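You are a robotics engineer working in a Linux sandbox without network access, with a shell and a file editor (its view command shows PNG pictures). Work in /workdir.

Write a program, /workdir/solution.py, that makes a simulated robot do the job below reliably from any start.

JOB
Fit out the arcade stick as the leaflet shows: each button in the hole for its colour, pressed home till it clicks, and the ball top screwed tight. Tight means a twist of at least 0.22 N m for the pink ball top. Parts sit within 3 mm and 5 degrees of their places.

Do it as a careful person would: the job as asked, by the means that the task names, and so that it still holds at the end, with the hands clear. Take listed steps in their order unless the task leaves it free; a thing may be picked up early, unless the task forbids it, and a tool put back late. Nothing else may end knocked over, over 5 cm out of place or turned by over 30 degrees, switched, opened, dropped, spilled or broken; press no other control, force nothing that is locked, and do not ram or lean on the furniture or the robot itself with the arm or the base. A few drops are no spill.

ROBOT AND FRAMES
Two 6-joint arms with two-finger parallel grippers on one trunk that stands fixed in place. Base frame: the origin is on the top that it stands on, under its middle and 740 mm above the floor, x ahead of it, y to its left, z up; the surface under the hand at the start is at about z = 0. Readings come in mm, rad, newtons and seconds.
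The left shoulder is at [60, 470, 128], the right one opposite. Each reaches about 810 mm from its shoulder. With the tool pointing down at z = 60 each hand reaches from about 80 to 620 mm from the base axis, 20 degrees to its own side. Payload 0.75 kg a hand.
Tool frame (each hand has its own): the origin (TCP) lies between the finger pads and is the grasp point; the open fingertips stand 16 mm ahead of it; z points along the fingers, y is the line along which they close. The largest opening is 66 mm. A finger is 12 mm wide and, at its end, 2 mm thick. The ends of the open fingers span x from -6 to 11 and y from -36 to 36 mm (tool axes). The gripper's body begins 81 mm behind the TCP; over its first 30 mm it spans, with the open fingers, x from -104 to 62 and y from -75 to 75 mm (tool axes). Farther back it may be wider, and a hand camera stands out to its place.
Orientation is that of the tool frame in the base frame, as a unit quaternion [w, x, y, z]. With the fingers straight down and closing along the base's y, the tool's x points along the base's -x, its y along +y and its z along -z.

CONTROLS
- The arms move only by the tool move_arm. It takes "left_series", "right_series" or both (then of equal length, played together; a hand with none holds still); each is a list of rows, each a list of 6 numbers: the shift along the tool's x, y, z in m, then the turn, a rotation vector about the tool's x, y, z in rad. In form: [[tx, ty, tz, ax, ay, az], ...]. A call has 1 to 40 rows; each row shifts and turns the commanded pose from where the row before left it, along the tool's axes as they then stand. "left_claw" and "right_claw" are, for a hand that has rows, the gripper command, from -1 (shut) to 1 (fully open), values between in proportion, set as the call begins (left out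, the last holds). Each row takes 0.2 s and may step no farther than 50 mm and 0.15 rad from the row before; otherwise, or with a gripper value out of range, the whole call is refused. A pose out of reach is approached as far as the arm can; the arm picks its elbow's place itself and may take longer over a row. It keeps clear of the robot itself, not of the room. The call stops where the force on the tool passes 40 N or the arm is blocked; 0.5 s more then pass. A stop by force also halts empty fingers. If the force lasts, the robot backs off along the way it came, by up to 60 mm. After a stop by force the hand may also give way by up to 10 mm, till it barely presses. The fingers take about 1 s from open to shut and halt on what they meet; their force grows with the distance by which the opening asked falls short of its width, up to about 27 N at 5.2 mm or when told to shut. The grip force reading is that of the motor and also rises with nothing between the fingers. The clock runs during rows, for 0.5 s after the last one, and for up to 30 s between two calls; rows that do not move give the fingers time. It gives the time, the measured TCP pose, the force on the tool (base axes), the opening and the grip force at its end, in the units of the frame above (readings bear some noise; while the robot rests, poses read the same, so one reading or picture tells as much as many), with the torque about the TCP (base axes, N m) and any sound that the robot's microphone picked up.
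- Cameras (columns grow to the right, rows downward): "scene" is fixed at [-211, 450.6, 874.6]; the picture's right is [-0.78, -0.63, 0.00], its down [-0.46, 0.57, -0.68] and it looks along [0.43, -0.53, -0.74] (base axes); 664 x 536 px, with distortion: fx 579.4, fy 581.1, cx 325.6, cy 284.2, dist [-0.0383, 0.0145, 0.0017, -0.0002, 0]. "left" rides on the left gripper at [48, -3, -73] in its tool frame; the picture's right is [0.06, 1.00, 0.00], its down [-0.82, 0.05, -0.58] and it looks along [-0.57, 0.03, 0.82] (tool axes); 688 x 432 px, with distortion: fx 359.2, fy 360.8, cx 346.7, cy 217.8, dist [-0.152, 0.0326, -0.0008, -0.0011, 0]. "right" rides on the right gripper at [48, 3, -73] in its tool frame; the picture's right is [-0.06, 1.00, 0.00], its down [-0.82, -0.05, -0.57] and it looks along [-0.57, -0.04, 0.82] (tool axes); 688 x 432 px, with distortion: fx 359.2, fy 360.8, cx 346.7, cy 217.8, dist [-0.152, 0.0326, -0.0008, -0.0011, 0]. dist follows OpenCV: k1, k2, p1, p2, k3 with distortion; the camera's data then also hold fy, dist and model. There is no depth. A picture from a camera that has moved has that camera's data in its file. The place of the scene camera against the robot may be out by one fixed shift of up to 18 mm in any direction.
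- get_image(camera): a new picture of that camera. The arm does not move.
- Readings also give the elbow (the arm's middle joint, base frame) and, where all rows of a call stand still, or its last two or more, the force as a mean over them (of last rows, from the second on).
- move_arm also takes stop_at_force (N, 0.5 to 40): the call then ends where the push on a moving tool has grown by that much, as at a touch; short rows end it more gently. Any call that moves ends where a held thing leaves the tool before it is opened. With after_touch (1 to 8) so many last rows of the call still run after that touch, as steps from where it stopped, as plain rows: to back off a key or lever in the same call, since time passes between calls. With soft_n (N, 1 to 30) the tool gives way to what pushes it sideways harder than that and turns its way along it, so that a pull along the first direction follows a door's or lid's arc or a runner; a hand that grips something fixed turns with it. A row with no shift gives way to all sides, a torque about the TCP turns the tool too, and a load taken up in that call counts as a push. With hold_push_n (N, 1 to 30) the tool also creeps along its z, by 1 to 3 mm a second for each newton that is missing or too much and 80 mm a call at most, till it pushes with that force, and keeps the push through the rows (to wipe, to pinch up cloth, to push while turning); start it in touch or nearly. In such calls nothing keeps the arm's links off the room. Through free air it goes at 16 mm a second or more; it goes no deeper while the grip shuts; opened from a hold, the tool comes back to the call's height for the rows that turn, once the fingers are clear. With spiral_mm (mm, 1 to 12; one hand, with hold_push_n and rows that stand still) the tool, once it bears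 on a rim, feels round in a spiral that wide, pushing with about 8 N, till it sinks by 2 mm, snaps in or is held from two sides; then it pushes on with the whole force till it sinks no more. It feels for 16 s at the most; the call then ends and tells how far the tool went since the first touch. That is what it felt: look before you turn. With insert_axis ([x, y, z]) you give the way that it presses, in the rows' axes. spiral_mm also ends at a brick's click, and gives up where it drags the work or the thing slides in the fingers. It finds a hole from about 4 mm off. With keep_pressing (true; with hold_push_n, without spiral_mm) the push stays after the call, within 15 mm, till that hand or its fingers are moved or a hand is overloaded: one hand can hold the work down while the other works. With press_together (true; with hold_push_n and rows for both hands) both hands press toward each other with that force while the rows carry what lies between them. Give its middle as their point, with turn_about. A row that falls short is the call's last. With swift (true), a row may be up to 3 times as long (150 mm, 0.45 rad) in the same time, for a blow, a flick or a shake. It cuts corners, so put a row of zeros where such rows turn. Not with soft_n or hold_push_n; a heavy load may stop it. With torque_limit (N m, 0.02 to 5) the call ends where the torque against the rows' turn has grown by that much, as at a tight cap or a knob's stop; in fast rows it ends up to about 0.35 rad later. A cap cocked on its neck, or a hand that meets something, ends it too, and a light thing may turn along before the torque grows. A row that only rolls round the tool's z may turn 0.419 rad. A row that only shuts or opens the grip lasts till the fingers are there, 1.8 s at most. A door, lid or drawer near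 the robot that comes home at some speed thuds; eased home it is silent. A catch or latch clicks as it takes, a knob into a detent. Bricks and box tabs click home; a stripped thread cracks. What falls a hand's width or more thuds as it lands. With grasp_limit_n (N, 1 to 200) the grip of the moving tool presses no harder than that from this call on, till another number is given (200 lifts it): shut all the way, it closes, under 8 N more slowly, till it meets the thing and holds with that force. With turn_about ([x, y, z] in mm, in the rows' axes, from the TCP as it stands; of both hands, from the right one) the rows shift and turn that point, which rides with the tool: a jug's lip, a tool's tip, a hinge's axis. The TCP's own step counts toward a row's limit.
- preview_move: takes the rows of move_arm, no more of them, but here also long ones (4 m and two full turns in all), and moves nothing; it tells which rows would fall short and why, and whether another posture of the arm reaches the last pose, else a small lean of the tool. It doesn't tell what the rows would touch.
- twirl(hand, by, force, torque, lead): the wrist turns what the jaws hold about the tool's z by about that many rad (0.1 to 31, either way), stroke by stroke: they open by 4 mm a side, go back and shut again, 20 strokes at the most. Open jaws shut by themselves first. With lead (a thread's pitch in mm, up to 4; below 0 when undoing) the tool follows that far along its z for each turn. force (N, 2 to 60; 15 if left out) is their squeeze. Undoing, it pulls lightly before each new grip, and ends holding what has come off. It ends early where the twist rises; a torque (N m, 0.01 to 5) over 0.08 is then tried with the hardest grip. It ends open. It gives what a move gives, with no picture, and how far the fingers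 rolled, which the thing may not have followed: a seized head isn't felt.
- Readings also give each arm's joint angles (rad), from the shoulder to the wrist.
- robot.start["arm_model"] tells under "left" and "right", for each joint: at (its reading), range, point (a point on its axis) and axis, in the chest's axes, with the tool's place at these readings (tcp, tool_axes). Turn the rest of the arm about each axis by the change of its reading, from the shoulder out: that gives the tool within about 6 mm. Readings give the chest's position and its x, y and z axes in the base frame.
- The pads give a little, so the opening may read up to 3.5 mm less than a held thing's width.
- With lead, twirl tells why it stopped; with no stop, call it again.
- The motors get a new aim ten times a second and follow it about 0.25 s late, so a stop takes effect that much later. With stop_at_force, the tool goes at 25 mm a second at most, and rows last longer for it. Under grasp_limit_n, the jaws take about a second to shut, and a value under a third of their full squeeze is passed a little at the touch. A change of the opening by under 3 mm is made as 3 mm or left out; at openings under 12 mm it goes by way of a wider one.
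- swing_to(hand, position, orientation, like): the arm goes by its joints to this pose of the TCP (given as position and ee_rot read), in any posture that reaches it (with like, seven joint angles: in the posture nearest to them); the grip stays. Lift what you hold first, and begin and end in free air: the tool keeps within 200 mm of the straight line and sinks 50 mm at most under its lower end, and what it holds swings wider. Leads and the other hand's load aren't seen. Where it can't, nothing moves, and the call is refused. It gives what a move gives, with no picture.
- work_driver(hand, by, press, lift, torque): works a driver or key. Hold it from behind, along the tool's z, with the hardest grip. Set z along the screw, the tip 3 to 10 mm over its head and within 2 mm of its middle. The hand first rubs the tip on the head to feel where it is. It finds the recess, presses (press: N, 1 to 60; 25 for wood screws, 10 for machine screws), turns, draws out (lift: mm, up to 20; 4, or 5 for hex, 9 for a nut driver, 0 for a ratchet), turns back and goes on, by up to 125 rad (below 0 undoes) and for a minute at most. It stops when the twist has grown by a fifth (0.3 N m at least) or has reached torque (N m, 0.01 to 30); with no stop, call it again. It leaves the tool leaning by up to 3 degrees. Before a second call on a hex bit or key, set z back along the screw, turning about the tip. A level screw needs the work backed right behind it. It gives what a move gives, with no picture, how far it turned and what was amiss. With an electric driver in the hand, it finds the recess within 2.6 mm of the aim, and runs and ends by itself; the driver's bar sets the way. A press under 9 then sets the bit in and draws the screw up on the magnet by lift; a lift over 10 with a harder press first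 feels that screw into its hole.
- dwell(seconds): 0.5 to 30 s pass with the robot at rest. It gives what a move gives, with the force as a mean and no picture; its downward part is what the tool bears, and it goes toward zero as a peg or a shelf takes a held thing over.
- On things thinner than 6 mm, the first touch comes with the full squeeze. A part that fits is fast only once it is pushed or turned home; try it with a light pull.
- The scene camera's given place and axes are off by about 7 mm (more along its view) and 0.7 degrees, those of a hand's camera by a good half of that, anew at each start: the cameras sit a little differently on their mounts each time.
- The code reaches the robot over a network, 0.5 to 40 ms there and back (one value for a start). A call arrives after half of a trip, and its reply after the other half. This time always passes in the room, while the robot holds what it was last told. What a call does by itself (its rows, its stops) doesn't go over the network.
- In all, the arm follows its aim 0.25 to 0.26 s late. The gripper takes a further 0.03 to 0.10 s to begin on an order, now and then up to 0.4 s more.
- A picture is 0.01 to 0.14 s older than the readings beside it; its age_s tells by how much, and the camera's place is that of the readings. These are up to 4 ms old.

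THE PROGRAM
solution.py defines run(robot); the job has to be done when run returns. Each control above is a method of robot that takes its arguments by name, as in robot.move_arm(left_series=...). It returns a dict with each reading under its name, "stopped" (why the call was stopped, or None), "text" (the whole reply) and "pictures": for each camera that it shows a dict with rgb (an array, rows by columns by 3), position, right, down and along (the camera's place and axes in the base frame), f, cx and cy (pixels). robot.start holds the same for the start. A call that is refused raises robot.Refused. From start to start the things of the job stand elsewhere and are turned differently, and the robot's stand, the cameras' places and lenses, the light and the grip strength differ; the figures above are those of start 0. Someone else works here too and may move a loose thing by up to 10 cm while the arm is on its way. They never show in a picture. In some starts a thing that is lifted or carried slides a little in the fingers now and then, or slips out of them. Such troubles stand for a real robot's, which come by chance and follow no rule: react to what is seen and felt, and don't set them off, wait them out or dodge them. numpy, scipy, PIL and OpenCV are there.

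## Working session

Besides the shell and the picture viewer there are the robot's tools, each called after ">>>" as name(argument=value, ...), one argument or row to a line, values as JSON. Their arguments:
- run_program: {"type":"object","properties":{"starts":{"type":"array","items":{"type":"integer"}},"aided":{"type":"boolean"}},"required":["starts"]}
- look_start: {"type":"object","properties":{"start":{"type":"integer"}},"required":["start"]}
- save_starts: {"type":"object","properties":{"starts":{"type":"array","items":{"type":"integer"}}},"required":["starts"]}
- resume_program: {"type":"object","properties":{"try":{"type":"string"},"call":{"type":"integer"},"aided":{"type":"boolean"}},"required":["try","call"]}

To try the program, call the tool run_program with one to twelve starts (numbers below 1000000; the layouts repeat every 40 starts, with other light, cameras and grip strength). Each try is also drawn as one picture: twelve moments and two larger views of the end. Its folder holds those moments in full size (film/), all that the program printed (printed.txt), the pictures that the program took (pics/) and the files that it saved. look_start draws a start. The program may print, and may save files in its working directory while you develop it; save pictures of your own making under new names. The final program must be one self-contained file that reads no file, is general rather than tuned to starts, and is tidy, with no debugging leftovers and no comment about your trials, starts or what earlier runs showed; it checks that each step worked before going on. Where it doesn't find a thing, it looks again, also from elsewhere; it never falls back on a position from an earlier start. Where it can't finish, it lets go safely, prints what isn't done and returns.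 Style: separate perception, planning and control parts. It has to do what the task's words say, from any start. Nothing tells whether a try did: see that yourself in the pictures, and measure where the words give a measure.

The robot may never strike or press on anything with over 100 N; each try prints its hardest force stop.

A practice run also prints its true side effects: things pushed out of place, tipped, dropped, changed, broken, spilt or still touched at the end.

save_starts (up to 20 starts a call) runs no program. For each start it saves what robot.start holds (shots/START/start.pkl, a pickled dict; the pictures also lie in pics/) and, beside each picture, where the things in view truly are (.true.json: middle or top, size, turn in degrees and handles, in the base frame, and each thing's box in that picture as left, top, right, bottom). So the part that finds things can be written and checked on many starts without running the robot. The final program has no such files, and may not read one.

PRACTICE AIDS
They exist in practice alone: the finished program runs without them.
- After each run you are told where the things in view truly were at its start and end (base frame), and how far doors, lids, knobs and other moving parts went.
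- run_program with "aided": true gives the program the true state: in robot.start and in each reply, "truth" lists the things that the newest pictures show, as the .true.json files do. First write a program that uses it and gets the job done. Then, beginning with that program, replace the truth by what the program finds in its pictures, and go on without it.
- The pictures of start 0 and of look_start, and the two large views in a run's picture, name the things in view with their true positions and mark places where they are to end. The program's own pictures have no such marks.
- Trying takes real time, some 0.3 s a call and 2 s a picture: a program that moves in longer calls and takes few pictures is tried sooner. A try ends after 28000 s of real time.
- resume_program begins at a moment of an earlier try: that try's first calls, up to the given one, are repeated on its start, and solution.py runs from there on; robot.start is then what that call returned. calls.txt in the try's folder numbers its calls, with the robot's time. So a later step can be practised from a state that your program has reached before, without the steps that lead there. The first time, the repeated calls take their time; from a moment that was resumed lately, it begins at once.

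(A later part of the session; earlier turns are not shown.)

```bash
cd /workdir && cat dev/src/f_bench.py
```

```text
# ---- the bench ----------------------------------------------------------------------

# Parts are looked for in this part of the table: x from, x to, y to either side. The leaflet stands behind it.
WORK_AREA = (60.0, 465.0, 640.0)
ARM_BASE_RADIUS = 100.0
CLEAR_HOLE = 0.25  # the least contrast of the ball top's hole


@dataclass
class View:
    """A picture from a hand's camera, with that arm's motor angles and opening."""
    hand: str
    q: np.ndarray
    gap: float
    picture: Picture


class Bench:
    """What is known about the case and the parts."""

    def __init__(self, chains):
        self.calibration = Calibration(chains)
        self.seated = {}  # the kind of button in each filled hole
        self.stack = []  # the kinds on the shaft
        self.loose = []
        self.held = dict.fromkeys(HANDS)  # a part with its pose in the tool frame

    @property
    def case(self):
        return self.calibration.case()

    def on_panel(self, points):
        return (np.abs(carry(inverse(self.case), points)[..., :2]) < PANEL_HALF).all(axis=-1)

    def off_holes(self, points):
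        """How far points lie from the rim of the nearest hole."""
        return beside_holes(carry(inverse(self.case), points))

    def lies_on_panel(self, part):
        """Whether a loose part is on the bare panel, neither over a hole nor on the shaft."""
        return (self.on_panel(part.middle) and self.off_holes(part.middle) > part.kind.shape.radius
                and norm((part.middle - carry(self.case, SHAFT))[:2]) > 10)

    def ground(self, part):
        """The height of what a loose part rests on."""
        return PANEL_HEIGHT if self.on_panel(part.middle) else max(0.0, part.bottom)

    def beside_case(self, points):
        """How far points lie outside the case's outline."""
        return (np.abs(carry(inverse(self.case), points)[..., :2]) - CASE_HALF).max(axis=-1)

    def fixtures(self):
        """The shapes and poses of the shaft and of what is on it."""
        seats = [(BARE_SHAFT, SHAFT)] + [(kind.shape, seat_of(kind, None)) for kind in self.stack]
        return [(shape, self.case @ pose(None, seat)) for shape, seat in seats]

    def buttons(self):
        """The shapes and poses of the seated buttons."""
        return [(kind.shape, self.case @ pose(None, seat_of(kind, hole))) for hole, kind in self.seated.items()]

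    def holds(self, kind, hole):
        """Whether a part has been put into this hole, or onto the shaft."""
        return kind in self.stack if hole is None else hole in self.seated

    def put(self, kind, hole):
        if hole is None:
            self.stack.append(kind)
        else:
            self.seated[hole] = kind

    def take_back(self, kind, hole):
        if hole is None:
            self.stack.remove(kind)
        else:
            del self.seated[hole]

    def parts_of(self, kind, apart_from=()):
        """The loose parts of a kind that are not at one of these places."""
        return [part for part in self.loose
                if part.kind is kind and all(norm((part.middle - place)[:2]) > 15 for place in apart_from)]

    def forget(self, place):
        """Forget the loose part that was thought to be at a place."""
        self.loose = [part for part in self.loose if norm((part.middle - place)[:2]) > 12]

    def _to_camera(self, view):
        return inverse(self.calibration.camera(view.hand, view.q))

    def _finger_mask(self, view):
        return finger_mask(view.picture, view.gap, inverse(self.calibration.mount(view.hand)), 4)

    def _mask(self, view, things):
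        """The pixels that the fingers, what they hold and these shapes and poses may cover."""
        mask, to_camera, held = self._finger_mask(view), self._to_camera(view), self.held[view.hand]
        if held:
            mask |= silhouette(view.picture, held.kind.shape, inverse(self.calibration.mount(view.hand)) @ held.pose)
        for shape, T in things:
            mask |= silhouette(view.picture, shape, to_camera @ T, max(0.0, PANEL_HEIGHT - T[2, 3]))
        return mask

    def _panel_cover(self, view):
        riding = [(part.kind.shape, part.pose) for part in self.loose if part.middle[2] > PANEL_HEIGHT - 5]
        return self._mask(view, self.fixtures() + riding)

    def see_case(self, view):
        """Refine the case's place. False if it is not about where it was."""
        hidden = self._panel_cover(view)
        for slide, reaches in ((0.2, (7, 4, 2, 2)), (3.0, (16, 11, 7, 4, 2, 2))):
            self.calibration.loosen_case(slide)
            if self.calibration.see_case(view.hand, view.q, view.picture, self.seated, hidden, reaches):
                return True
        return False

    def find_case(self, view):
        """Search a picture from high up for the case. What lies on the case has moved with it."""
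        before, riding = self.case, [part for part in self.loose if part.middle[2] > PANEL_HEIGHT - 5]
        if not self.calibration.find_case(view.hand, view.q, view.picture, self.seated, self._mask(view, [])):
            return False
        for part in riding:
            part.pose = self.case @ inverse(before) @ part.pose
        return True

    def see_held(self, view, slide=2.0):
        """Measure how the part sits in the fingers, by what is above the panel. False if it does not show there."""
        held, mount = self.held[view.hand], self.calibration.mount(view.hand)
        shape, hidden, best = held.kind.shape, self._finger_mask(view), (None, 0.0)
        above = PANEL_HEIGHT + 1 - carry(self.calibration.tool(view.hand, view.q), held.foot)[2]
        guesses = [(slide, held.pose)] + [(2.0, shifted(held.pose, (x, 0, z))) for x in (0, -5, 5) for z in (0, 5, -5)]
        if shape is WASHER:
            shape = RAISED_WASHER
            guesses += [(2.0, held.turned(rot([0, tip, 0]) @ held.pose[:3, 2]).pose) for tip in (0.3, -0.3, 0.6, -0.6)]
        for spread, guess in guesses:
            spreads = (spread,) * 3 + (0.08 if shape is not BALL else 0.001,) * 2
            fit = fit_part(view.picture, shape, hidden, inverse(mount) @ guess, spreads, (9, 6, 4, 3, 2, 2), above)
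            if fit[1] > best[1] + 0.05:
                best = fit
            if best[1] > 0.78:
                break
        held.quality = best[1]
        if held.quality > 0.5:
            held.pose = mount @ best[0]
        return held.quality > 0.5

    def see_fitted(self, view, kind, seat):
        """The pose, in the case's frame, of a part that is on its way into its seat. None if it is not there."""
        shape, to_camera = kind.shape, self._to_camera(view) @ self.case
        hidden, fits = self._finger_mask(view), []
        for height in (0.5, 4, 8, 13, 18):
            guess = to_camera @ pose(None, seat + height * UP)
            tilt = 0.001 if shape is BALL else 0.005 * height
            fits.append(fit_part(view.picture, shape, hidden, guess, (0.5, 0.5, 2, tilt, tilt), (7, 4, 3, 2, 2),
                                 -seat[2] - height))
            if fits[-1][1] > 0.8:
                break
        fitted, quality = max(fits, key=lambda fit: fit[1])
        colour = 1.0 if shape is SLEEVE else colour_shares(view.picture, kind, fitted, shape.rim * UP[None])[0]
        self.last = "q %.2f colour %.2f" % (quality, colour) #DEV
        return inverse(to_camera) @ fitted if quality > 0.6 and colour > 0.3 else None

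    def _places(self, view, radius, shape, height):
        """Where about the tool a part could be seen: points at a height over the table or over the panel."""
        camera = inverse(self._to_camera(view))[:3, 3]
        steps = np.arange(-radius, radius, max(1.2, camera[2] / 130))
        grid = np.stack(np.meshgrid(steps, steps, [0.0]), axis=-1).reshape(-1, 3)
        grid[:, :2] += self.calibration.tool(view.hand, view.q)[:2, 3]
        grid = grid[(grid[:, 0] > WORK_AREA[0]) & (grid[:, 0] < WORK_AREA[1]) & (np.abs(grid[:, 1]) < WORK_AREA[2])]
        for chain in self.calibration.chains.values():
            grid = grid[np.linalg.norm((grid - chain.shoulder)[:, :2], axis=1) > ARM_BASE_RADIUS]
        low = grid[self.beside_case(grid) > shape.radius - 3]
        low[:, 2] = (PEG_HEIGHT if shape is WASHER else TRAY_HEIGHT) + height
        entry = low + (camera - low) * ((PANEL_HEIGHT - low[:, 2:]) / (camera[2] - low[:, 2:]))
        return np.vstack([low[~self.on_panel(entry)], grid[self.on_panel(grid)] + (PANEL_HEIGHT + height) * UP])

    def _sight(self, view, kind):
        """The picture, the pixels in it where no loose part of a kind can show, and the way into the camera's frame."""
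        things = self.fixtures() + (self.buttons() if kind is not BALL_TOP else [])
        return view.picture, self._mask(view, things), self._to_camera(view)

    def see_parts(self, view, radius=260.0):
        """Find the parts that stand within a radius of the tool, and keep them in mind."""
        found = []
        for kind in KINDS:
            rims = self._places(view, radius, kind.shape, kind.shape.rim)
            found += find_standing(*self._sight(view, kind), kind, rims[self.off_holes(rims) > 0])
        kept = []
        for part in sorted(found, key=lambda part: -part.quality):
            if not any(part.overlaps(other) for other in kept):
                kept.append(part)
        self.loose = [part for part in self.loose if not any(part.overlaps(other) for other in kept)] + kept
        self.seen = kept #DEV
        return kept

    def _toppled(self, view, kind, near=None):
        """The ways in which a view lets parts of a kind lie, anywhere or near a point."""
        if kind is DUST_WASHER:
            return find_caught_washer(*self._sight(view, kind), carry(self.case, SLEEVE_TOP))
        middles = self._places(view, 260, kind.shape, min(kind.shape.radius, 13))
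        if near is not None:
            middles = middles[np.linalg.norm((middles - near)[:, :2], axis=1) < 22]
        if kind is SHAFT_SLEEVE:
            middles = middles[self.off_holes(middles) > 3]
        return find_toppled(*self._sight(view, kind), kind, middles)

    def see_toppled(self, views, kind, apart_from, least_quality=0.7):
        """Keep in mind the likeliest place, apart from those given, at which a part of a kind has fallen over."""
        guesses = [part for view in views if kind.shape in TOPPLED for part in self._toppled(view, kind)
                   if part.quality > least_quality and all(norm((part.middle - place)[:2]) > 15 for place in apart_from)
                   and not any(part.overlaps(other) for other in self.loose)]
        best = sorted(guesses, key=lambda part: -part.quality)[:1]
        note("toppled?", best) #DEV
        self.loose += best
        return best

    def see_again(self, view, part):
        """Measure anew where a part is, however it lies. False if it is not about there."""
        picture, hidden, to_camera = self._sight(view, part.kind)
        fitted, part.quality = max((fit_toppled(picture, TOPPLED.get(part.kind.shape, BALL), hidden,
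                                                to_camera @ shifted(part.pose, shift), 0.02)
                                    for shift in [(0, 0, 0), *4 * circle(6)]), key=lambda fit: fit[1])
        if part.quality < 0.55:
            return False
        part.pose = inverse(to_camera) @ fitted
        if self.lies_on_panel(part):
            ray = part.middle - inverse(to_camera)[:3, 3]
            part.pose = shifted(part.pose, ray * np.clip(PANEL_HEIGHT - part.bottom, -6, 6) / ray[2])
        return True

    def see_how_it_lies(self, views, part):
        """Find a part other than the ball top in views from several sides. None if it is not there."""
        kind, sights = part.kind, [self._sight(view, part.kind) for view in views]
        guesses = [guess for view in views for guess in self._toppled(view, kind, part.middle)[:4]]
        for guess in guesses:
            scores = [fit_toppled(picture, TOPPLED[kind.shape], hidden, to_camera @ guess.pose, 0.05)[1]
                      for picture, hidden, to_camera in sights]
            guess.quality, guess.sure, guess.examined = np.mean(sorted(scores)[1:]), True, True
        note("ways", sorted(guesses, key=lambda guess: -guess.quality)[:1]) #DEV
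        return max((guess for guess in guesses if guess.quality > 0.62), key=lambda guess: guess.quality, default=None)

    def shows_hole(self, view, ball):
        return find_hole(*self._sight(view, BALL_TOP), ball)[0] > CLEAR_HOLE

    def see_how_ball_lies(self, views, ball):
        """Find the ball top and its hole in views from several sides. None if it is not there.

        While the hole does not show, the ball is taken to be upside down: so it gets rolled on in one direction.
        """
        holes = [find_hole(*self._sight(view, BALL_TOP), ball) for view in views if self.see_again(view, ball)]
        note("holes", [(round(c, 2), a) for c, a in holes]) #DEV
        if not holes:
            return None
        contrast, axis = max(holes, key=lambda hole: hole[0])
        if contrast > CLEAR_HOLE:
            return replace(ball.turned(axis), sure=True)
        return ball if ball.tilt > 0.7 else ball.turned(-UP)
```

```bash
cd /workdir && sed -n 1,330p dev/src/i_job.py
```

```text
# =====================================================================================
# The job
# =====================================================================================

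HOVER = 2.5  # a part is lined up this far above its seat
TIGHT = 0.22  # N m
AMPLY_TIGHT = 1.3 * TIGHT
WRIST_FRICTION = 0.05  # N m of a twist reading may be lost in the wrist


class Job:
    """The steps of the job, each with its checks."""

    def __init__(self, robot):
        chest = np.array(robot.start["chest position"])
        self.robot = robot
        self.bench = Bench({hand: Chain(robot.start["arm_model"][hand], np.round(chest)) for hand in HANDS})
        self.planner = Planner(self.bench)
        self.arms = {hand: Arm(robot, hand, self.bench.calibration) for hand in HANDS}
        self.blocked = []  # tool axes at which the part that is wanted could not be seen or gripped
        self.missed = []  # places at which it seemed to stand, but did not show from close by
        self.last_seen = TABLE_MIDDLE  # where the search for a missing part begins

    # ---- getting about

    def park(self, arm):
        place = np.array([280, 430 * np.sign(arm.chain.shoulder[1]), 230])
        if norm(arm.tool[:3, 3] - place) > 30:
            self._go(arm, pose(pointing_down(0), place), None)

    def _go(self, arm, target, opening):
        here, held = arm.tool, self.bench.held[arm.hand]
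        overhang = max(18.0, held.middle[2] + held.kind.shape.height / 2) if held else 18.0
        height = self.planner.cruising_height() + overhang
        ways = [self.planner.within_reach(arm.hand, shifted(T, (height - T[2, 3]) * UP))
                for T in (here, target) if T[2, 3] < height - 5]
        if norm((here[:3, 3] - target[:3, 3])[:2]) < 20 and here[2, 3] < target[2, 3] + 10:
            ways = []
        arm.move(*ways, target, opening=opening)

    def travel(self, arm, target, opening=None):
        """Go to a pose over the things in the way, once the other arm is clear."""
        for other in self.arms.values():
            if other is not arm and norm((other.tool[:3, 3] - target[:3, 3])[:2]) < 330:
                self.park(other)
        self._go(arm, target, opening)

    # ---- looking

    def get_bearings(self):
        """Find the case, learn each arm's errors from several views of it, and look over the parts."""
        calibration = self.bench.calibration
        for arm in self.arms.values():
            calibration.meet_camera(arm.hand, Picture(self.robot.start["pictures"][arm.hand]), FULL_OPENING)
        for arm in sorted(self.arms.values(), key=lambda arm: abs(arm.tool[1, 3])):
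            self.look_for_case(arm)
            for turn, height, lean in ((0.9, 170, -0.15), (-0.9, 150, 0.0)):
                view = self.look_from_above(arm, self.bench.case[:3, 3], turn, height, lean)
                calibration.see_fingers(arm.hand, view.picture, view.gap)
                if not self.bench.see_case(view):
                    self.look_for_case(arm)
                note("cal", calibration.last) #DEV
            for x in (330, 190):
                self.survey(arm, overview([x, 0.75 * arm.chain.shoulder[1]]))

    def look_from_above(self, arm, point, turn=0.0, height=220.0, lean=0.0):
        yaw = arm.chain.outward(point) + turn
        T = pose(pointing_down(yaw, lean), [*(point - 0.2 * height * bearing(yaw))[:2], height])
        opening = None if self.bench.held[arm.hand] else FULL_OPENING
        self.travel(arm, self.planner.within_reach(arm.hand, T, 0.93), opening)
        return arm.view()

    def look_for_case(self, arm):
        last = self.bench.case[:3, 3]
        for shift, turn in (((0, 0), 0.0), ((0, -120), 0.4), ((0, 120), -0.4), ((-100, 0), 0.0), ((100, 0), 0.8)):
            if self.bench.find_case(self.look_from_above(arm, last + [*shift, 0], turn)):
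                note("case", self.bench.calibration.x[:3], self.bench.calibration.score, self.bench.calibration.last) #DEV
                return
        raise Trouble("the case is not to be seen")

    def survey(self, arm, viewpoint):
        self.travel(arm, viewpoint, FULL_OPENING)
        view = arm.view()
        self.bench.see_parts(view)
        note("survey", arm.hand, viewpoint[:3, 3], self.bench.seen) #DEV
        return view

    def find(self, kind):
        """The loose parts of a kind. Unless one is known at a place where it was not missed, the table is searched."""
        viewpoints, views = self.planner.viewpoints(self.last_seen), []
        while not self.bench.parts_of(kind, self.missed) and viewpoints:
            hand, viewpoint = viewpoints.pop(0)
            views.append(self.survey(self.arms[hand], viewpoint))
        parts = (self.bench.parts_of(kind, self.missed) or self.bench.see_toppled(views, kind, self.missed, 0.6)
                 or self.bench.parts_of(kind))
        if not parts:
            raise Missing("no %s is to be seen" % kind.name)
        return parts

    def look_about(self, arm, kind):
        """Look round the hand for a part that has got lost there."""
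        self.last_seen = arm.tool[:3, 3]
        views = [self.look_from_above(arm, self.last_seen, turn, 190) for turn in (0.7, -0.7)]
        for view in views:
            self.bench.see_parts(view)
        self.bench.see_toppled(views, kind, [])

    def look_at_case(self, arm, view=None):
        view = view or arm.view()
        if not self.bench.see_case(view):
            self.look_for_case(arm)
            raise CaseMoved("the case is not where it was")
        return view

    def look_at_work(self, arm, slide=2.0):
        """Measure the held part and the case in one picture. Returns the part's pose in the case's frame."""
        view = arm.view()
        if not self.bench.see_held(view, slide):
            self.bench.held[arm.hand].sure = False
            raise Trouble("the part does not show in the fingers")
        self.look_at_case(arm, view)
        return inverse(self.bench.case) @ arm.tool @ self.bench.held[arm.hand].pose

    # ---- picking up and setting down

    def hover_over(self, arm, part, lean):
        """Bring the open fingers over a part and measure it from there. Returns it and the tool's axes."""
        shape, opening = part.kind.shape, opening_for(part.kind.shape)
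        for _ in range(3):
            self.last_seen = part.foot
            axes = self.planner.picking_axes(arm.hand, part, lean, self.blocked)
            if axes is None:
                self.missed.append(part.foot)
                raise Trouble("there is no way to grip the %s" % part.kind.name)
            self.travel(arm, shifted(grasp_pose(shape, part.foot, axes), (shape.height / 2 + 16) * UP), opening)
            view = self.look_at_case(arm) if self.bench.on_panel(part.foot) else arm.view()
            self.bench.forget(part.foot)
            seen = [p for p in self.bench.see_parts(view, radius=130) if p.kind is part.kind]
            if not seen and part.examined and self.bench.see_again(view, part):
                seen = [part]
                self.bench.loose.append(part)
            if not seen:
                self.bench.see_toppled([view], part.kind, self.missed)
                self.blocked.append(axes)
                self.missed.append(part.foot)
                break
            part = min(seen, key=lambda p: norm(p.foot - self.last_seen))
            note("hover", part, "moved", part.foot - self.last_seen) #DEV
            if shape is BALL and self.bench.shows_hole(view, part):
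                part.sure = False
                raise Trouble("the ball top has rolled over")
            if norm((part.foot - self.last_seen)[:2]) < 8:
                return part, axes
        raise Trouble("the %s is not where it was" % part.kind.name)

    def pick(self, arm, part, grasp):
        """Bring the open fingers, which are over a part, to a grasp and grip it."""
        axes, width = grasp[:3, :3], part.width(grasp[:3, 1])
        touches = carry(grasp, FINGERTIP)[2] < self.bench.ground(part) + 5 and abs(part.bottom - PEG_HEIGHT) > 6
        if touches:
            arm.approach(shifted(grasp, 7 * UP))
        arm.move(grasp, step=10, free=not touches)
        note("down", carry(inverse(grasp), arm.tool[:3, 3])) #DEV
        if not touches and 1.5 < norm(arm.tool[:3, 3] - grasp[:3, 3]) < 6:
            arm.approach(grasp)
            note("again", carry(inverse(grasp), arm.tool[:3, 3])) #DEV
        if arm.tool[2, 3] - grasp[2, 3] > (5 if touches else 3) or norm(arm.tool[:3, 3] - grasp[:3, 3]) > 6:
            self.blocked.append(axes)
            raise Trouble("the fingers did not get down beside the %s" % part.kind.name)
        arm.grip(0)
        self.bench.forget(part.middle)
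        note("gripped", arm.gap) #DEV
        if not (-5.5 if part.stands else -8) < arm.gap - width < 1:
            arm.grip(width + 16)
            raise Trouble("the fingers missed the %s" % part.kind.name)
        self.blocked, self.missed = [], []
        held = self.bench.held[arm.hand] = replace(part, pose=inverse(arm.tool) @ part.pose)
        held.pose[1, 3] -= held.middle[1]

    def draw_off(self, arm, shape, by):
        """Open the fingers a little wider than a part and draw them up off it."""
        arm.grip(max(arm.gap, 2 * shape.radius) + by)
        self.bench.held[arm.hand] = None
        arm.move(self.planner.within_reach(arm.hand, shifted(arm.tool, (shape.height / 2 + 10) * UP)), step=12)

    def carry_to(self, arm, seat):
        """Bring the held part high over a point of the case. Returns the tool's axes for working there."""
        held = self.bench.held[arm.hand]
        for attempts_left in (2, 1, 0):
            foot = carry(self.bench.case, seat)
            axes = self.planner.placing_axes(arm.hand, held, foot)
            if axes is None:
                raise Trouble("the place for the %s is out of reach" % held.kind.name)
            height = max(self.planner.cruising_height(), foot[2] + 15)
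            self.travel(arm, self.planner.within_reach(arm.hand, placing_pose(held, [*foot[:2], height], axes)))
            try:
                self.look_at_work(arm)
                note("carried", "in hand", held.foot, np.degrees(held.pose[:2, 2]), "q %.2f" % held.quality, "gap", arm.gap) #DEV
                return axes
            except CaseMoved:
                if not attempts_left:
                    raise

    def release(self, arm, target):
        """Lower the held part to a tool pose at which it meets the panel, and let go."""
        held, target = self.bench.held[arm.hand], above_ground(target, PANEL_HEIGHT)
        upright = angle_between(target[:3, :3] @ held.pose[:3, 2], UP) < STEADY_TILT
        arm.move(shifted(target, 7 * UP), step=12)
        arm.move(shifted(target, -1.5 * upright * UP), step=4, free=False)
        part = replace(held, pose=arm.tool @ held.pose, quality=1.0)
        note("set down", part, part.bottom, arm.tool[:3, 3] - target[:3, 3]) #DEV
        if part.stands or part.kind is DUST_WASHER:
            part = replace(part.turned(UP), sure=True)
        elif norm((part.middle - carry(self.bench.case, NEST))[:2]) > 5:
            part.sure = False
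        part.pose[2, 3] += PANEL_HEIGHT - part.bottom
        self.bench.loose.append(part)
        self.last_seen = part.middle
        self.draw_off(arm, held.kind.shape, 14)

    def set_down(self, arm, spot):
        """Stand the held part on a spot of the panel."""
        seat = carry(inverse(self.bench.case), spot)
        axes = self.carry_to(arm, seat)
        self.release(arm, placing_pose(self.bench.held[arm.hand], carry(self.bench.case, seat), axes))

    def lay_down(self, arm):
        """Put the held part anywhere on the panel, as nearly upright as the tool can lean."""
        held = self.bench.held[arm.hand]
        place = self.planner.resting_place(arm.hand, held)
        if place is None:
            raise Trouble("there is no place to put the %s down" % held.kind.name)
        (spot, axes, _), seat = place, carry(inverse(self.bench.case), place[0])
        self.travel(arm, shifted(resting_pose(held, spot, axes), (self.planner.cruising_height() - PANEL_HEIGHT) * UP))
        view = arm.view()
        self.bench.see_held(view)
        self.look_at_case(arm, view)
        note("to lay down", held.foot, held.pose[:3, 2], "q %.2f" % held.quality, "tool z", axes[:, 2], "q", arm.q, self.bench.calibration.last) #DEV
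        self.release(arm, resting_pose(held, carry(self.bench.case, seat), axes))

    # ---- standing fallen parts up

    def examine(self, arm, part):
        """Look at a part from three sides to learn how it lies. It counts as missed till it has shown there."""
        height = self.planner.cruising_height() + 20
        self.bench.forget(part.middle)
        self.missed.append(part.middle)
        views = [self.look_from_above(arm, part.middle, turn, height) for turn in (-2.0, 0.0, 2.0)]
        if self.bench.on_panel(part.middle):
            self.look_at_case(arm, views[-1])
        seen = (self.bench.see_how_ball_lies if part.kind is BALL_TOP else self.bench.see_how_it_lies)(views, part)
        note("examined", seen) #DEV
        truth(self, part.kind.name.split()[-2]) #DEV
        if seen is None:
            raise Trouble("the %s is not where it was" % part.kind.name)
        self.bench.forget(part.middle)
        self.bench.loose.append(seen)
        self.missed = [place for place in self.missed if norm((place - seen.middle)[:2]) > 15]
        return seen

    def stand_up(self, part):
        """Grip a fallen part with the tool leaning one way, and put it down with the tool leaning the other way."""
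        arm = self.arms[self.planner.nearest_hand(part.middle)]
        if not part.sure:
            part = self.examine(arm, part)
        if part.stands:
            return
        axes = self.planner.righting_axes(arm.hand, part, self.blocked)
        if axes is None:
            self.missed.append(part.middle)
            raise Trouble("there is no way to grip the %s" % part.kind.name)
        self.last_seen, over = part.middle, backed_off(fallen_grasp(part, self.bench.ground(part), axes))
        self.travel(arm, over, part.width(axes[:, 1]) + 16)
        if not self.bench.see_again(self.look_at_case(arm) if self.bench.on_panel(part.middle) else arm.view(), part):
            part.sure = False
            raise Trouble("the %s is not where it was" % part.kind.name)
        if part.kind is SHAFT_SLEEVE and part.pose[:3, 2] @ axes[:, 2] > 0:
            part = part.turned(-part.pose[:3, 2])
        note("over fallen", part, "moved", part.middle - self.last_seen, "tool z", axes[:, 2], "q", arm.q, arm.tool[:3, 3] - over[:3, 3]) #DEV
        self.pick(arm, part, fallen_grasp(part, self.bench.ground(part), axes))
        self.lay_down(arm)

    # ---- fitting

    def line_up(self, arm, seat, axes, tolerance=0.9):
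        """Bring the held part upright to just over a point of the case."""
        held = self.bench.held[arm.hand]
        for attempt in range(6):
            target = placing_pose(held, carry(self.bench.case, seat + HOVER * UP), axes)
            if self.height_over(arm, seat) > HOVER + 7:
                arm.move(shifted(target, 8 * UP), step=12)
                arm.approach(shifted(target, 3 * UP))
            arm.approach(target)
            if norm((arm.tool[:3, 3] - target[:3, 3])[:2]) > tolerance + 0.1 * attempt:
                note("  missed by", arm.tool[:3, 3] - target[:3, 3]) #DEV
                arm.approach(target)
            T = self.look_at_work(arm, 0.7)
            error, tilt = T[:3, 3] - seat - HOVER * UP, angle_between(T[:3, 2], UP)
            note("line up", error, "tilt %.1f" % np.degrees(tilt), "in hand", held.foot, np.degrees(held.pose[:2, 2]), "q %.2f" % held.quality, self.bench.calibration.last) #DEV
            if norm(error[:2]) < tolerance + 0.1 * (attempt + 1) and abs(error[2]) < HOVER and tilt < 0.035:
                return
        if norm(error[:2]) > tolerance + 1.5 or tilt > 0.07:
            raise Trouble("the %s does not line up" % held.kind.name)

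    def height_over(self, arm, seat):
        """How far the foot of the held part is above a point of the case."""
        return carry(arm.tool, self.bench.held[arm.hand].foot)[2] - PANEL_HEIGHT - seat[2]

    def lower(self, arm, seat, depth):
        """Lower the held part to a depth under a point of the case, with its gripped end right over that point."""
        held = self.bench.held[arm.hand]
        aside = carry(self.bench.case, seat) - carry(arm.tool @ held.pose, held.kind.shape.grip[0] * UP)
        arm.move(shifted(arm.tool, [*aside[:2], -self.height_over(arm, seat) - depth]), step=4, free=False)

    def sink(self, arm, seat, depth):
        """Twist the held part down to a depth under a point of the case. Returns where it got, from that point."""
        held = self.bench.held[arm.hand]
        arm.twist_down(carry(arm.tool, held.foot), *sinking(held.kind, max(0.0, self.height_over(arm, seat)), depth))
        T = self.look_at_work(arm, 0.2)
        note("sunk", T[:3, 3] - seat, "tilt %.1f" % np.degrees(angle_between(T[:3, 2], UP)), "in hand", held.foot, np.degrees(held.pose[:2, 2]), "q %.2f" % held.quality, self.bench.calibration.last, arm.force) #DEV
        tip = angle_between(T[:3, 2], UP) * (held.kind is DUST_WASHER)  # one side of its hole stays up if it catches
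        if tip > STEADY_TILT:
            raise Trouble("the dust washer has tipped in the fingers")
        return T[:3, 3] - seat + tip * SLEEVE.radius * UP

    def enter(self, arm, start, seat, axes):
        """Line the held part up over a point and sink it past its seat. If it catches, aim against the miss."""
        aside = np.zeros(3)
        for _ in range(4):
            self.line_up(arm, start + aside, axes)
```

```bash
cd /workdir && sed -n 330,570p dev/src/i_job.py
```

```text
            self.line_up(arm, start + aside, axes)
            miss = self.sink(arm, seat, 5.0)
            if -3 < miss[2] < -1.2 and norm(miss[:2]) < 1.2:
                miss = self.sink(arm, seat, 4.0)
            if miss[2] < -3:
                return
            self.lower(arm, start, -5)
            aside[:2] = np.clip(0.5 * (aside - miss)[:2], -1.2, 1.2)
        self.bench.held[arm.hand].sure = False
        raise Trouble("the %s does not go in" % self.bench.held[arm.hand].kind.name)

    def put_button(self, arm, hole):
        kind, seat = self.bench.held[arm.hand].kind, HOLE_PLACES[hole]
        self.enter(arm, seat, seat, self.carry_to(arm, seat))
        self.lower(arm, seat, 9.0)
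        self.bench.put(kind, hole)
        self.draw_off(arm, kind.shape, 8)

    def put_on_shaft(self, arm):
        kind, top = self.bench.held[arm.hand].kind, entry_of(None)
        axes = self.carry_to(arm, top)
        if kind is SHAFT_SLEEVE:
            self.enter(arm, top, SHAFT + BARE_SHAFT.rim * UP, axes)
            self.lower(arm, SHAFT, 0.0)
        elif kind is DUST_WASHER:
            self.line_up(arm, top, axes, 2.0)
            self.enter(arm, SLEEVE_TOP, SLEEVE_TOP, axes)
            self.lower(arm, SHAFT, -5.0)
        else:
            self.enter(arm, top, top, axes)
        self.bench.put(kind, None)
        self.draw_off(arm, kind.shape, 12)

    # ---- fastening

    def hand_over(self, shape, seat, shunned):
        """An arm whose open hand stands over a point of the case. If there is none, one is brought there."""
        foot = carry(self.bench.case, seat)
        for arm in self.arms.values():
            if not shunned and arm.gap > 2 * shape.radius and norm((carry(arm.tool, FINGERTIP) - foot)[:2]) < 25:
                return arm
        hand = self.planner.nearest_hand(foot)
        lean = min(self.planner.lean_needed(hand, shape, foot), LEANS[-1])
        axes = self.planner.tool_axes(hand, shape, foot, lean, opening_for(shape), None, shunned)
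        if axes is None:
            raise Trouble("the place is out of reach")
        over = shifted(grasp_pose(shape, foot, axes), 45 * UP)
        self.travel(self.arms[hand], self.planner.within_reach(hand, over), opening_for(shape))
        return self.arms[hand]

    def height_in_seat(self, arm, kind, hole):
        """How far above its seat a part is that a hand stands over. None if it does not show there."""
        seat = seat_of(kind, hole)
        T = self.bench.see_fitted(self.look_at_case(arm), kind, seat)
        note("fitted", kind.name, self.bench.last, None if T is None else (T[:3, 3] - seat, round(np.degrees(angle_between(T[:3, 2], UP)), 1))) #DEV
        return None if T is None else T[2, 3] - seat[2]

    def inspect(self, kind, hole, highest=np.inf):
        """Look at a part that was put in its place. Returns the arm over it and its height above its seat."""
        shunned = []
        for _ in range(3):
            arm = self.hand_over(kind.shape, seat_of(kind, hole), shunned)
            height = self.height_in_seat(arm, kind, hole)
            if height is not None and height < highest:
                return arm, height
            shunned.append(arm.tool[:3, :3])
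        truth(self, kind.name.split()[-2]) #DEV
        self.bench.take_back(kind, hole)
        self.look_about(arm, kind)
        raise Trouble("the %s is not in its place" % kind.name)

    def press(self, kind, hole):
        """Press a button that sits in its hole with the shut fingertips till it clicks."""
        arm, height = self.inspect(kind, hole)
        top = carry(self.bench.case, seat_of(kind, hole) + kind.shape.height * UP)
        axes = arm.tool[:3, :3]
        home, clicks = pose(axes, top - axes @ FINGERTIP), arm.clicks
        arm.grip(0)
        arm.move(shifted(home, (height + 4) * UP), step=5, free=False)
        note("over button", arm.tool[:3, 3] - home[:3, 3]) #DEV
        for beyond in (12, 12, 17, 22) if height > 4 else (12, 17, 22):
            arm.shove(shifted(home, np.clip(arm.tool[2, 3] - home[2, 3] - 6, 0, 20) * UP), beyond)
            note("press", beyond, arm.tool[:3, 3] - home[:3, 3], arm.force, arm.clicks - clicks) #DEV
            if arm.clicks > clicks or arm.force[2] > 30:
                break
        arm.move(shifted(home, (height + 16) * UP), step=10)
        if arm.clicks == clicks:
            arm.grip(opening_for(kind.shape))
            if self.inspect(kind, hole)[1] > 1:
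                raise Trouble("the %s does not click" % kind.name)

    def centre_on_ball(self, arm, height):
        """Bring the open fingers round the ball top, whose foot is at a height over its seat."""
        foot = carry(self.bench.case, seat_of(BALL_TOP, None) + height * UP)
        target = self.planner.turning_pose(arm.hand, foot, arm.tool[:3, :3])
        if arm.tool[2, 3] - target[2, 3] > 10:
            arm.move(shifted(target, 5 * UP), step=8, free=False)
        for _ in range(3):
            if norm(arm.tool[:3, 3] - target[:3, 3]) < 2:
                break
            arm.approach(target)
        arm.relax(target)
        note("centred", arm.tool[:3, 3] - target[:3, 3], "lean %.1f" % np.degrees(angle_between(target[:3, 2], -UP))) #DEV

    def tighten(self, arm):
        """Turn the gripped ball top on in small steps. Returns the greatest twist that it has surely taken."""
        start, twists = arm.tool[:3, 3], [0.0]
        for _ in range(14):
            arm.roll_to(arm.roll + 0.04)
            twists.append(arm.twist - WRIST_FRICTION)
            if min(twists[-2:]) > AMPLY_TIGHT or norm(arm.tool[:3, 3] - start) > 3:
                break
        note("tighten", np.array(twists) + WRIST_FRICTION, arm.tool[:3, 3] - start, arm.gap, arm.reply[arm.hand + "_grasp_force"]) #DEV
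        return np.minimum(twists[1:], twists[:-1]).max()

    def screw_tight(self):
        """Run the ball top down its thread stroke by stroke, and tighten it, with a new grip if the fingers slip."""
        arm, height = self.inspect(BALL_TOP, None)
        first, last = self.planner.roll_range(shifted(arm.tool, (PANEL_HEIGHT + 47 - arm.tool[2, 3]) * UP), arm.roll)
        resists, twists = False, [0.0]
        for _ in range(20):
            arm.roll_to(first)
            height = self.height_in_seat(arm, BALL_TOP, None) or height
            self.centre_on_ball(arm, height)
            arm.grip(0)
            if arm.gap < 2 * BALL.radius - 4:
                self.draw_off(arm, BALL, 24)
                raise Trouble("the fingers missed the ball top")
            if resists:
                twists.append(self.tighten(arm))
                resists = twists[-1] > 0.1
            else:
                resists = arm.roll_to(last, 0.41 if height > 2 else 0.15, torque_limit=0.12)
                note("stroke to %.2f" % arm.roll, arm.gap, arm.twist) #DEV
            if twists[-1] > AMPLY_TIGHT or sum(twist > TIGHT for twist in twists) == 3:
                break
            arm.grip(2 * BALL.radius + 12)
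            self.centre_on_ball(arm, height)
        self.draw_off(arm, BALL, 16)
        if max(twists) <= TIGHT:
            raise Trouble("the ball top does not come tight")
        if height > 2.5:
            raise Trouble("the ball top binds before it is down")

    def fasten(self, kind, hole):
        if hole is not None:
            self.press(kind, hole)
        elif kind is BALL_TOP:
            self.screw_tight()
        else:
            self.inspect(kind, None, 3.0)

    # ---- the job

    def advance(self, kind, hole):
        """Stand a part of a kind up, or take one to its place, or else to where the other hand can."""
        parts = self.find(kind)
        fallen = [part for part in parts if not part.stands]
        if fallen:
            return self.stand_up(fallen[0])
        route = self.planner.route(parts, hole)
        if route is None:
            raise Trouble("the %s is out of reach" % kind.name)
        note("ROUTE", kind.name, hole, route.hand, np.degrees(route.lean), route.spot) #DEV
        arm = self.arms[route.hand]
        try:
            part, axes = self.hover_over(arm, route.part, route.lean)
            self.pick(arm, part, grasp_pose(kind.shape, part.foot, axes))
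        except Stopped:
            self.bench.forget(self.last_seen)
            self.look_for_case(arm)
            raise
        if route.spot is not None:
            self.set_down(arm, route.spot)
        elif hole is not None:
            self.put_button(arm, hole)
        else:
            self.put_on_shaft(arm)

    def empty_hands(self, hole):
        """After trouble: note what has slipped out, and set down what is still held."""
        for arm in self.arms.values():
            held = self.bench.held[arm.hand]
            if held and arm.gap < held.kind.shape.radius:
                self.bench.held[arm.hand] = None
                note("SLIPPED at", arm.tool[:3, 3]) #DEV
                truth(self, held.kind.name.split()[-2]) #DEV
                if norm((carry(arm.tool, held.foot) - carry(self.bench.case, entry_of(hole)))[:2]) < 20:
                    self.bench.put(held.kind, hole)
                else:
                    self.look_about(arm, held.kind)
            elif held:
                self.lay_down(arm)

    def fit(self, kind, hole):
        """One step of the leaflet."""
        self.empty_hands(hole)
        for _ in range(8):
            if self.bench.holds(kind, hole):
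                return self.fasten(kind, hole)
            self.advance(kind, hole)
        raise Trouble("the %s does not get to its place" % kind.name)

    def withdraw(self):
        """Set down what is still held and take the hands clear."""
        self.empty_hands(None)
        for arm in sorted(self.arms.values(), key=lambda arm: abs(arm.tool[1, 3])):
            arm.grip(max(arm.gap, 20.0))
            self.park(arm)

    def persist(self, tries, step, *arguments):
        """Do a step, and again after trouble. Returns None, or the trouble that stayed in its way."""
        trouble = None
        for _ in range(tries):
            try:
                step(*arguments)
                return None
            except Missing as missing:
                return missing
            except (Trouble, ValueError, self.robot.Refused) as new_trouble:
                trouble = new_trouble
                print("Trouble:", trouble)
                if isinstance(trouble, ValueError): traceback.print_exc(file=sys.stdout) #DEV
        return trouble


def run(robot):
    job = Job(robot)
    job = start_job(robot) #DEV
    steps = list(LEAFLET)
    trouble = job.persist(3, job.get_bearings)
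    while steps and not trouble:
        trouble = job.persist(12, job.fit, *steps[0])
        if not trouble:
            steps.pop(0)
    if trouble:
        print("Not done, as %s: %s." % (trouble, ", ".join(kind.name for kind, _ in steps)))
    if job.persist(3, job.withdraw):
        print("Not done: the hands could not be taken clear.")
    elif not trouble:
        print("Done: all buttons have clicked home and the ball top is tight.")
```

```bash
cd /workdir && cat dev/src/g_plan.py
```

```text
# =====================================================================================
# Planning
# =====================================================================================

LEANS = np.radians([0, 10, 20, 30])
NEAREST = (138.0, 150.0, 187.0, 212.0)  # at each lean, how near to its own shoulder a hand can work
BALL_STRETCH = 0.97  # the share of its length that an arm may use to turn the ball top
FINGERTIP = np.array([3.3, 0.0, 16.0])  # the middle of the shut fingers' end, in the tool frame
MAST = [(0.0, 0.0, 48.0, 130.0), (-25.0, 0.0, 25.0, 900.0)]  # its foot and its pole: x, y, radius and top


def opening_for(shape):
    return 2 * shape.radius + 16


def grasp_pose(shape, foot, axes):
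    """The tool pose with these axes that grips a standing part."""
    height, x, z = shape.grip
    return pose(axes, foot + height * UP - axes @ [x, 0, z])


def placing_pose(held, foot, axes):
    """The tool pose, with about these axes, that holds a part upright with its foot at a point."""
    axes = turn_onto(axes @ held.pose[:3, 2], UP) @ axes
    return pose(axes, foot - axes @ held.foot)


def above_ground(T, ground):
    """The tool pose, raised as far as need be to keep the fingertips out of the ground."""
    return shifted(T, max(0.0, ground - carry(T, [FINGER_FAR_TIP, FINGER_NEAR_TIP])[:, 2].min()) * UP)


def fallen_grasp(part, ground, axes):
    """The tool pose with these axes that grips a part however it lies: if upside down, then near its foot."""
    shape = part.kind.shape
    height, x, z = shape.grip
    if shape is BALL:
        x, z = FINGERTIP[0], FINGERTIP[2] - 4.5
    elif shape is SLEEVE or part.width(axes[:, 1]) == shape.height:
        height = shape.height / 2
    elif part.tilt > 1.9:
        height = shape.height - height
    return above_ground(pose(axes, carry(part.pose, height * UP) - axes @ [x, 0, z]), ground + 1)


def resting_pose(held, spot, axes):
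    """The tool pose with these axes at which a held part touches down on a spot."""
    part = replace(held, pose=pose(axes) @ held.pose)
    return pose(axes, spot - [*part.middle[:2], part.bottom])


def backed_off(T):
    return shifted(T, -30 * T[:3, 2])


def sinking(kind, above, depth):
    """The steps down, twists and radii of search that work a part from above its seat to a depth in it."""
    quick, slow = int(above / 2) + 1, 18 if kind is DUST_WASHER else 11
    steps = np.arange(quick + slow + 2)
    if kind is BALL_TOP:
        twists = -0.08 * steps
    else:
        twists = 0.12 * np.resize([0, 1, 2, 2, 1, 0, -1, -2, -2, -1], len(steps)) * np.minimum(1, steps[::-1] / 2)
    search = 1.5 * np.clip((steps[:-2] - quick) / 8, 0, 1) * (kind is DUST_WASHER)
    return [above / quick] * quick + [depth / slow] * slow, twists, search


def overview(place):
    """The tool pose for looking over the table about a place."""
    return pose(pointing_down(0, -0.15), [place[0], place[1], 210])


def hand_points(opening):
    """Points on the outside of the fingers, the gripper's body and the camera, in the tool frame."""
    points = []
    for share in np.linspace(0, 1, 8):
        z, thickness = 16 - 60 * share, 2.5 + 25 * share
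        for x in np.linspace(-1.5 - 22 * share, 8.1 + 12 * share, 3):
            points += [(x, side * (opening / 2 + y), z) for side in (1, -1) for y in (0, thickness)]
    points += [(x, y, -81) for x in np.linspace(-104, 62, 7) for y in np.linspace(-75, 75, 7)
               if np.hypot(x / 104, y / 75) < 1.07]
    points += [(x, y, z) for x, z in ((35, -78), (70, -58)) for y in (-22, 0, 22)]
    return np.array(points)


@dataclass
class Route:
    """A hand takes a part to its place, or else to a spot on the panel from which the other hand can."""
    part: Part
    hand: str
    lean: float
    spot: np.ndarray
    effort: float


class Planner:
    """Chooses hands, tool poses and paths from what is known about the bench."""

    def __init__(self, bench):
        self.bench, self.chains = bench, bench.calibration.chains

    # ---- room

    def _posts(self, spared):
        """The things in the way as upright cylinders: x, y, radius and top."""
        things = self.bench.fixtures() + self.bench.buttons()
        things += [(part.kind.shape, part.pose) for part in self.bench.loose if part is not spared]
        return np.array([(*T[:2, 3], shape.radius, T[2, 3] + shape.height) for shape, T in things])

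    def _room(self, points, spared=None, support=False):
        """How far the nearest of these points stays from the things; with support, the panel does not count."""
        posts = np.vstack([self._posts(spared), MAST])
        beside = np.linalg.norm(points[:, None, :2] - posts[:, :2], axis=2) - posts[:, 2]
        room = np.maximum(beside, points[:, None, 2] - posts[:, 3]).min()
        room = min(room, (WORK_AREA[1] + 0.6 * points[:, 2] - points[:, 0]).min())
        if support:
            return room
        return min(room, np.maximum(self.bench.beside_case(points), points[:, 2] - PANEL_HEIGHT).min())

    def cruising_height(self):
        """A height that clears everything on the table, wherever it may have been moved."""
        return self._posts(None)[:, 3].max() + 12

    def roll_range(self, tool, roll):
        """How far the wrist, now at roll, can turn either way with room for the hand."""
        points, ends = hand_points(opening_for(BALL)), []
        points = points[points[:, 2] < -30]
        for step in (-0.1, 0.1):
            end = roll
            while end * step < 0.25 and self._room(carry(tool @ pose(rot((end + step - roll) * UP)), points)) > 2:
                end += step
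            ends.append(end)
        return ends

    # ---- reach

    def reaches(self, hand, T, wrist_bend=-np.inf):
        chain = self.chains[hand]
        if chain.stretch(T) > 0.97:
            return False
        q = self.bench.calibration.motors_for(hand, T, chain.posture(T))
        return (norm(self.bench.calibration.tool(hand, q)[:3, 3] - T[:3, 3]) < 1 and q[4] > wrist_bend
                and (q > chain.limits[:, 0] + 0.1).all() and (q < chain.limits[:, 1] - 0.1).all())

    def within_reach(self, hand, T, stretch=0.975):
        """The pose, drawn towards the shoulder as far as need be."""
        chain = self.chains[hand]
        while chain.stretch(T) > stretch:
            T = shifted(T, -3 * bearing(chain.outward(T[:3, 3])))
        return T

    def distance(self, hand, place):
        return norm((place - self.chains[hand].shoulder)[:2])

    def _cramp(self, hand, place, lean, turn=0.0):
        """By how much a place lies too near to the arm's own base."""
        return max(0.0, np.interp(lean, LEANS, NEAREST) + 45 * abs(np.sin(turn)) - self.distance(hand, place))

    def lean_needed(self, hand, shape, foot):
        """The least lean of the tool at which a hand can work at a place, or inf."""
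        chain = self.chains[hand]
        for lean in LEANS:
            if chain.stretch(grasp_pose(shape, foot + 25 * UP, pointing_down(chain.outward(foot), lean))) < 0.965:
                return lean
        return np.inf

    def tool_axes(self, hand, shape, foot, lean, opening, spared=None, shunned=(), least_room=-np.inf):
        """The tool's axes for gripping or placing a part, with room for the hand and few turns of the wrist."""
        outward, points = self.chains[hand].outward(foot), hand_points(opening)
        choices = []
        for turn in np.radians(np.arange(-165, 166, 15)):
            T = grasp_pose(shape, foot, pointing_down(outward + turn, lean))
            room = self._room(carry(T, points), spared, foot[2] > PANEL_HEIGHT - 25)
            repeats = sum(abs(T[:3, 1] @ axes[:3, 1]) > 0.75 for axes in shunned)
            cost = abs(turn) + max(0.0, 10 - room) ** 2 / 25 + 4 * repeats + self._cramp(hand, foot, lean, turn)
            if room > least_room:
                choices.append((cost, T))
        for _, T in sorted(choices, key=lambda choice: choice[0]):
            if self.reaches(hand, shifted(T, 15 * UP)):
                return T[:3, :3]
        return None

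    def picking_axes(self, hand, part, least_lean, shunned):
        """The tool's axes for picking a part up. The tool leans further where there is no room for it otherwise."""
        shape = part.kind.shape
        for lean in LEANS[LEANS >= least_lean]:
            axes = self.tool_axes(hand, shape, part.foot, lean, opening_for(shape), part, shunned, -1.0)
            if axes is not None:
                return axes
        return None

    def placing_axes(self, hand, held, foot):
        """The tool's axes for putting a held part upright at a place, with the lean that it was gripped with."""
        shape, lean = held.kind.shape, LEANS[np.abs(np.sin(LEANS) + held.pose[0, 2]).argmin()]
        return self.tool_axes(hand, shape, foot, lean, 2 * shape.radius + 8)

    def turning_pose(self, hand, foot, axes):
        """The pose, with about these axes, that grips the ball top as upright as the arm's reach allows."""
        chain = self.chains[hand]
        for lean in np.radians(np.arange(16)):
            T = grasp_pose(BALL, foot, turn_onto(axes[:, 2], pointing_down(chain.outward(foot), lean)[:, 2]) @ axes)
            if chain.stretch(T) < BALL_STRETCH:
                break
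        return T

    # ---- standing parts up

    def _tipping_axes(self, hand, place):
        """Tool axes in all directions and with steep leans either way, each with how awkward it is."""
        outward = self.chains[hand].outward(place)
        return [(0.03 * abs(turn) + 0.1 * abs(lean), pointing_down(outward + turn, lean))
                for turn in np.radians(np.arange(-170, 171, 10)) for lean in np.radians(np.arange(-40, 41, 10))]

    def _can_tip(self, hand, T, opening, ground, spared=None):
        """Whether a hand can come to a steeply leaning pose, and leave it, with room all round."""
        points = hand_points(opening)
        body, swept = carry(T, points[points[:, 2] < -50]), np.vstack([carry(T, points), carry(backed_off(T), points)])
        return (body[:, 2].min() > max(ground + 10, 40) and self._room(swept, spared, ground == PANEL_HEIGHT) > 1
                and self.distance(hand, self.chains[hand].wrist(T)) > 140 and self.distance(hand, T[:3, 3]) > 190
                and all(self.reaches(hand, S, 0.3) for S in (T, shifted(backed_off(T), (120 - T[2, 3]) * UP))))

    def righting_axes(self, hand, part, shunned):
        """The tool's axes for gripping a fallen part, as nearly from its top as room and reach allow.

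        Either end of the sleeve may be its top. Where nothing else will do, a part is gripped by its ends.
        """
        axis, shape, ground, choices = part.pose[:3, 2], part.kind.shape, self.bench.ground(part), []
        for cost, axes in self._tipping_axes(hand, part.middle):
            askew, repeats = abs(axes[:, 1] @ axis), sum(norm(rotvec(axes.T @ other)) < 0.3 for other in shunned)
            off_top = min(angle_between(-axes[:, 2], top) for top in ((axis, -axis) if shape is SLEEVE else (axis,)))
            if askew < 0.2 or askew > 0.98 or shape is BALL:
                choices.append((cost + off_top + 2 * askew + repeats, axes))
        for _, axes in sorted(choices, key=lambda choice: choice[0]):
            if self._can_tip(hand, fallen_grasp(part, ground, axes), part.width(axes[:, 1]) + 16, ground, part):
                return axes
        return None

    def _most_upright(self, hand, held, spots):
        """The spot and the tool's axes with which a held part comes down most nearly upright, and its tilt there."""
        choices = [(cost + 0.02 * rank, angle_between(axes @ held.pose[:3, 2], UP), spot, axes)
                   for rank, spot in enumerate(spots) for cost, axes in self._tipping_axes(hand, spot)]
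        for _, tilt, spot, axes in sorted(choices, key=lambda choice: choice[0] + choice[1]):
            if self._can_tip(hand, resting_pose(held, spot, axes), held.width([0, 1, 0]) + 14, PANEL_HEIGHT):
                return spot, axes, tilt
        return None

    def resting_place(self, hand, held):
        """The spot on the panel, the tool's axes and the tilt with which to put a held part down, or None.

        A ball top that would not come to stand goes into the nest.
        """
        spots = sorted(self.resting_spots(held), key=lambda spot: self.distance(hand, spot[0]) / 500 + 5 / spot[1])
        place = self._most_upright(hand, held, [spot for spot, _ in spots[:16:2]])
        if held.kind is BALL_TOP and (place is None or place[2] > STEADY_TILT):
            return self._most_upright(hand, held, [carry(self.bench.case, NEST)]) or place
        return place

    # ---- routes

    def resting_spots(self, part):
        """The free places on the panel where a part can be set down, each with its room."""
        shape, spots = part.kind.shape, []
        posts = self._posts(part)
        for x in np.arange(-110.0, 111, 10):
            for y in np.arange(-75.0, 76, 10):
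                foot = carry(self.bench.case, [x, y, 0])
                room = min(beside_holes(np.array([x, y])) - 2, (PANEL_HALF - np.abs([x, y])).min() + 6,
                           (np.linalg.norm(posts[:, :2] - foot[:2], axis=1) - posts[:, 2]).min() - 12) - shape.radius
                if room > 5:
                    spots.append((foot, room))
        return spots

    def route(self, parts, hole):
        """The best way to bring one of these parts nearer to its place, or None."""
        return min((route for part in parts for route in self._routes(part, hole)),
                   key=lambda route: route.effort, default=None)

    def _routes(self, part, hole):
        shape, goal = part.kind.shape, carry(self.bench.case, entry_of(hole))
        doubt, spots = 25 * max(0.0, 0.88 - part.quality), self.resting_spots(part)
        at_goal = {hand: self.lean_needed(hand, shape, goal) for hand in HANDS}
        takers = [hand for hand in HANDS if shape is not BALL or at_goal[hand] == 0] or [self.nearest_hand(goal)]
        for hand in HANDS:
            at_part = self.lean_needed(hand, shape, part.foot)
            lean = max(at_part, at_goal[hand])
            if hand in takers and lean < np.inf:
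                yield Route(part, hand, lean, None, self._effort(hand, lean, part.foot, goal) + doubt)
            for spot, room in spots if at_part < np.inf else ():
                lean = max(at_part, self.lean_needed(hand, shape, spot))
                onward = min(self._effort(taker, max(at_goal[taker], self.lean_needed(taker, shape, spot)), spot, goal)
                             for taker in takers)
                effort = self._effort(hand, lean, part.foot, spot) + onward + 5 / room + doubt
                if effort < np.inf:
                    yield Route(part, hand, lean, spot, effort)

    def _effort(self, hand, lean, *places):
        farthest = max(self.distance(hand, place) for place in places)
        return 1 + (lean / 0.36) ** 2 + farthest / 2000 + self._cramp(hand, places[0], lean)

    def nearest_hand(self, place):
        return min(HANDS, key=lambda hand: self.distance(hand, place))

    def viewpoints(self, near):
        """Hands and tool poses from which to search the table, those that show a point first."""
        views = [(hand, overview([x, side * y])) for hand, side in zip(HANDS, (1, -1))
                 for x in (170, 300, 400) for y in (70, 260, 400, 530)]
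        return sorted((view for view in views if self.reaches(*view)),
                      key=lambda view: norm((view[1][:3, 3] - near)[:2]))
```

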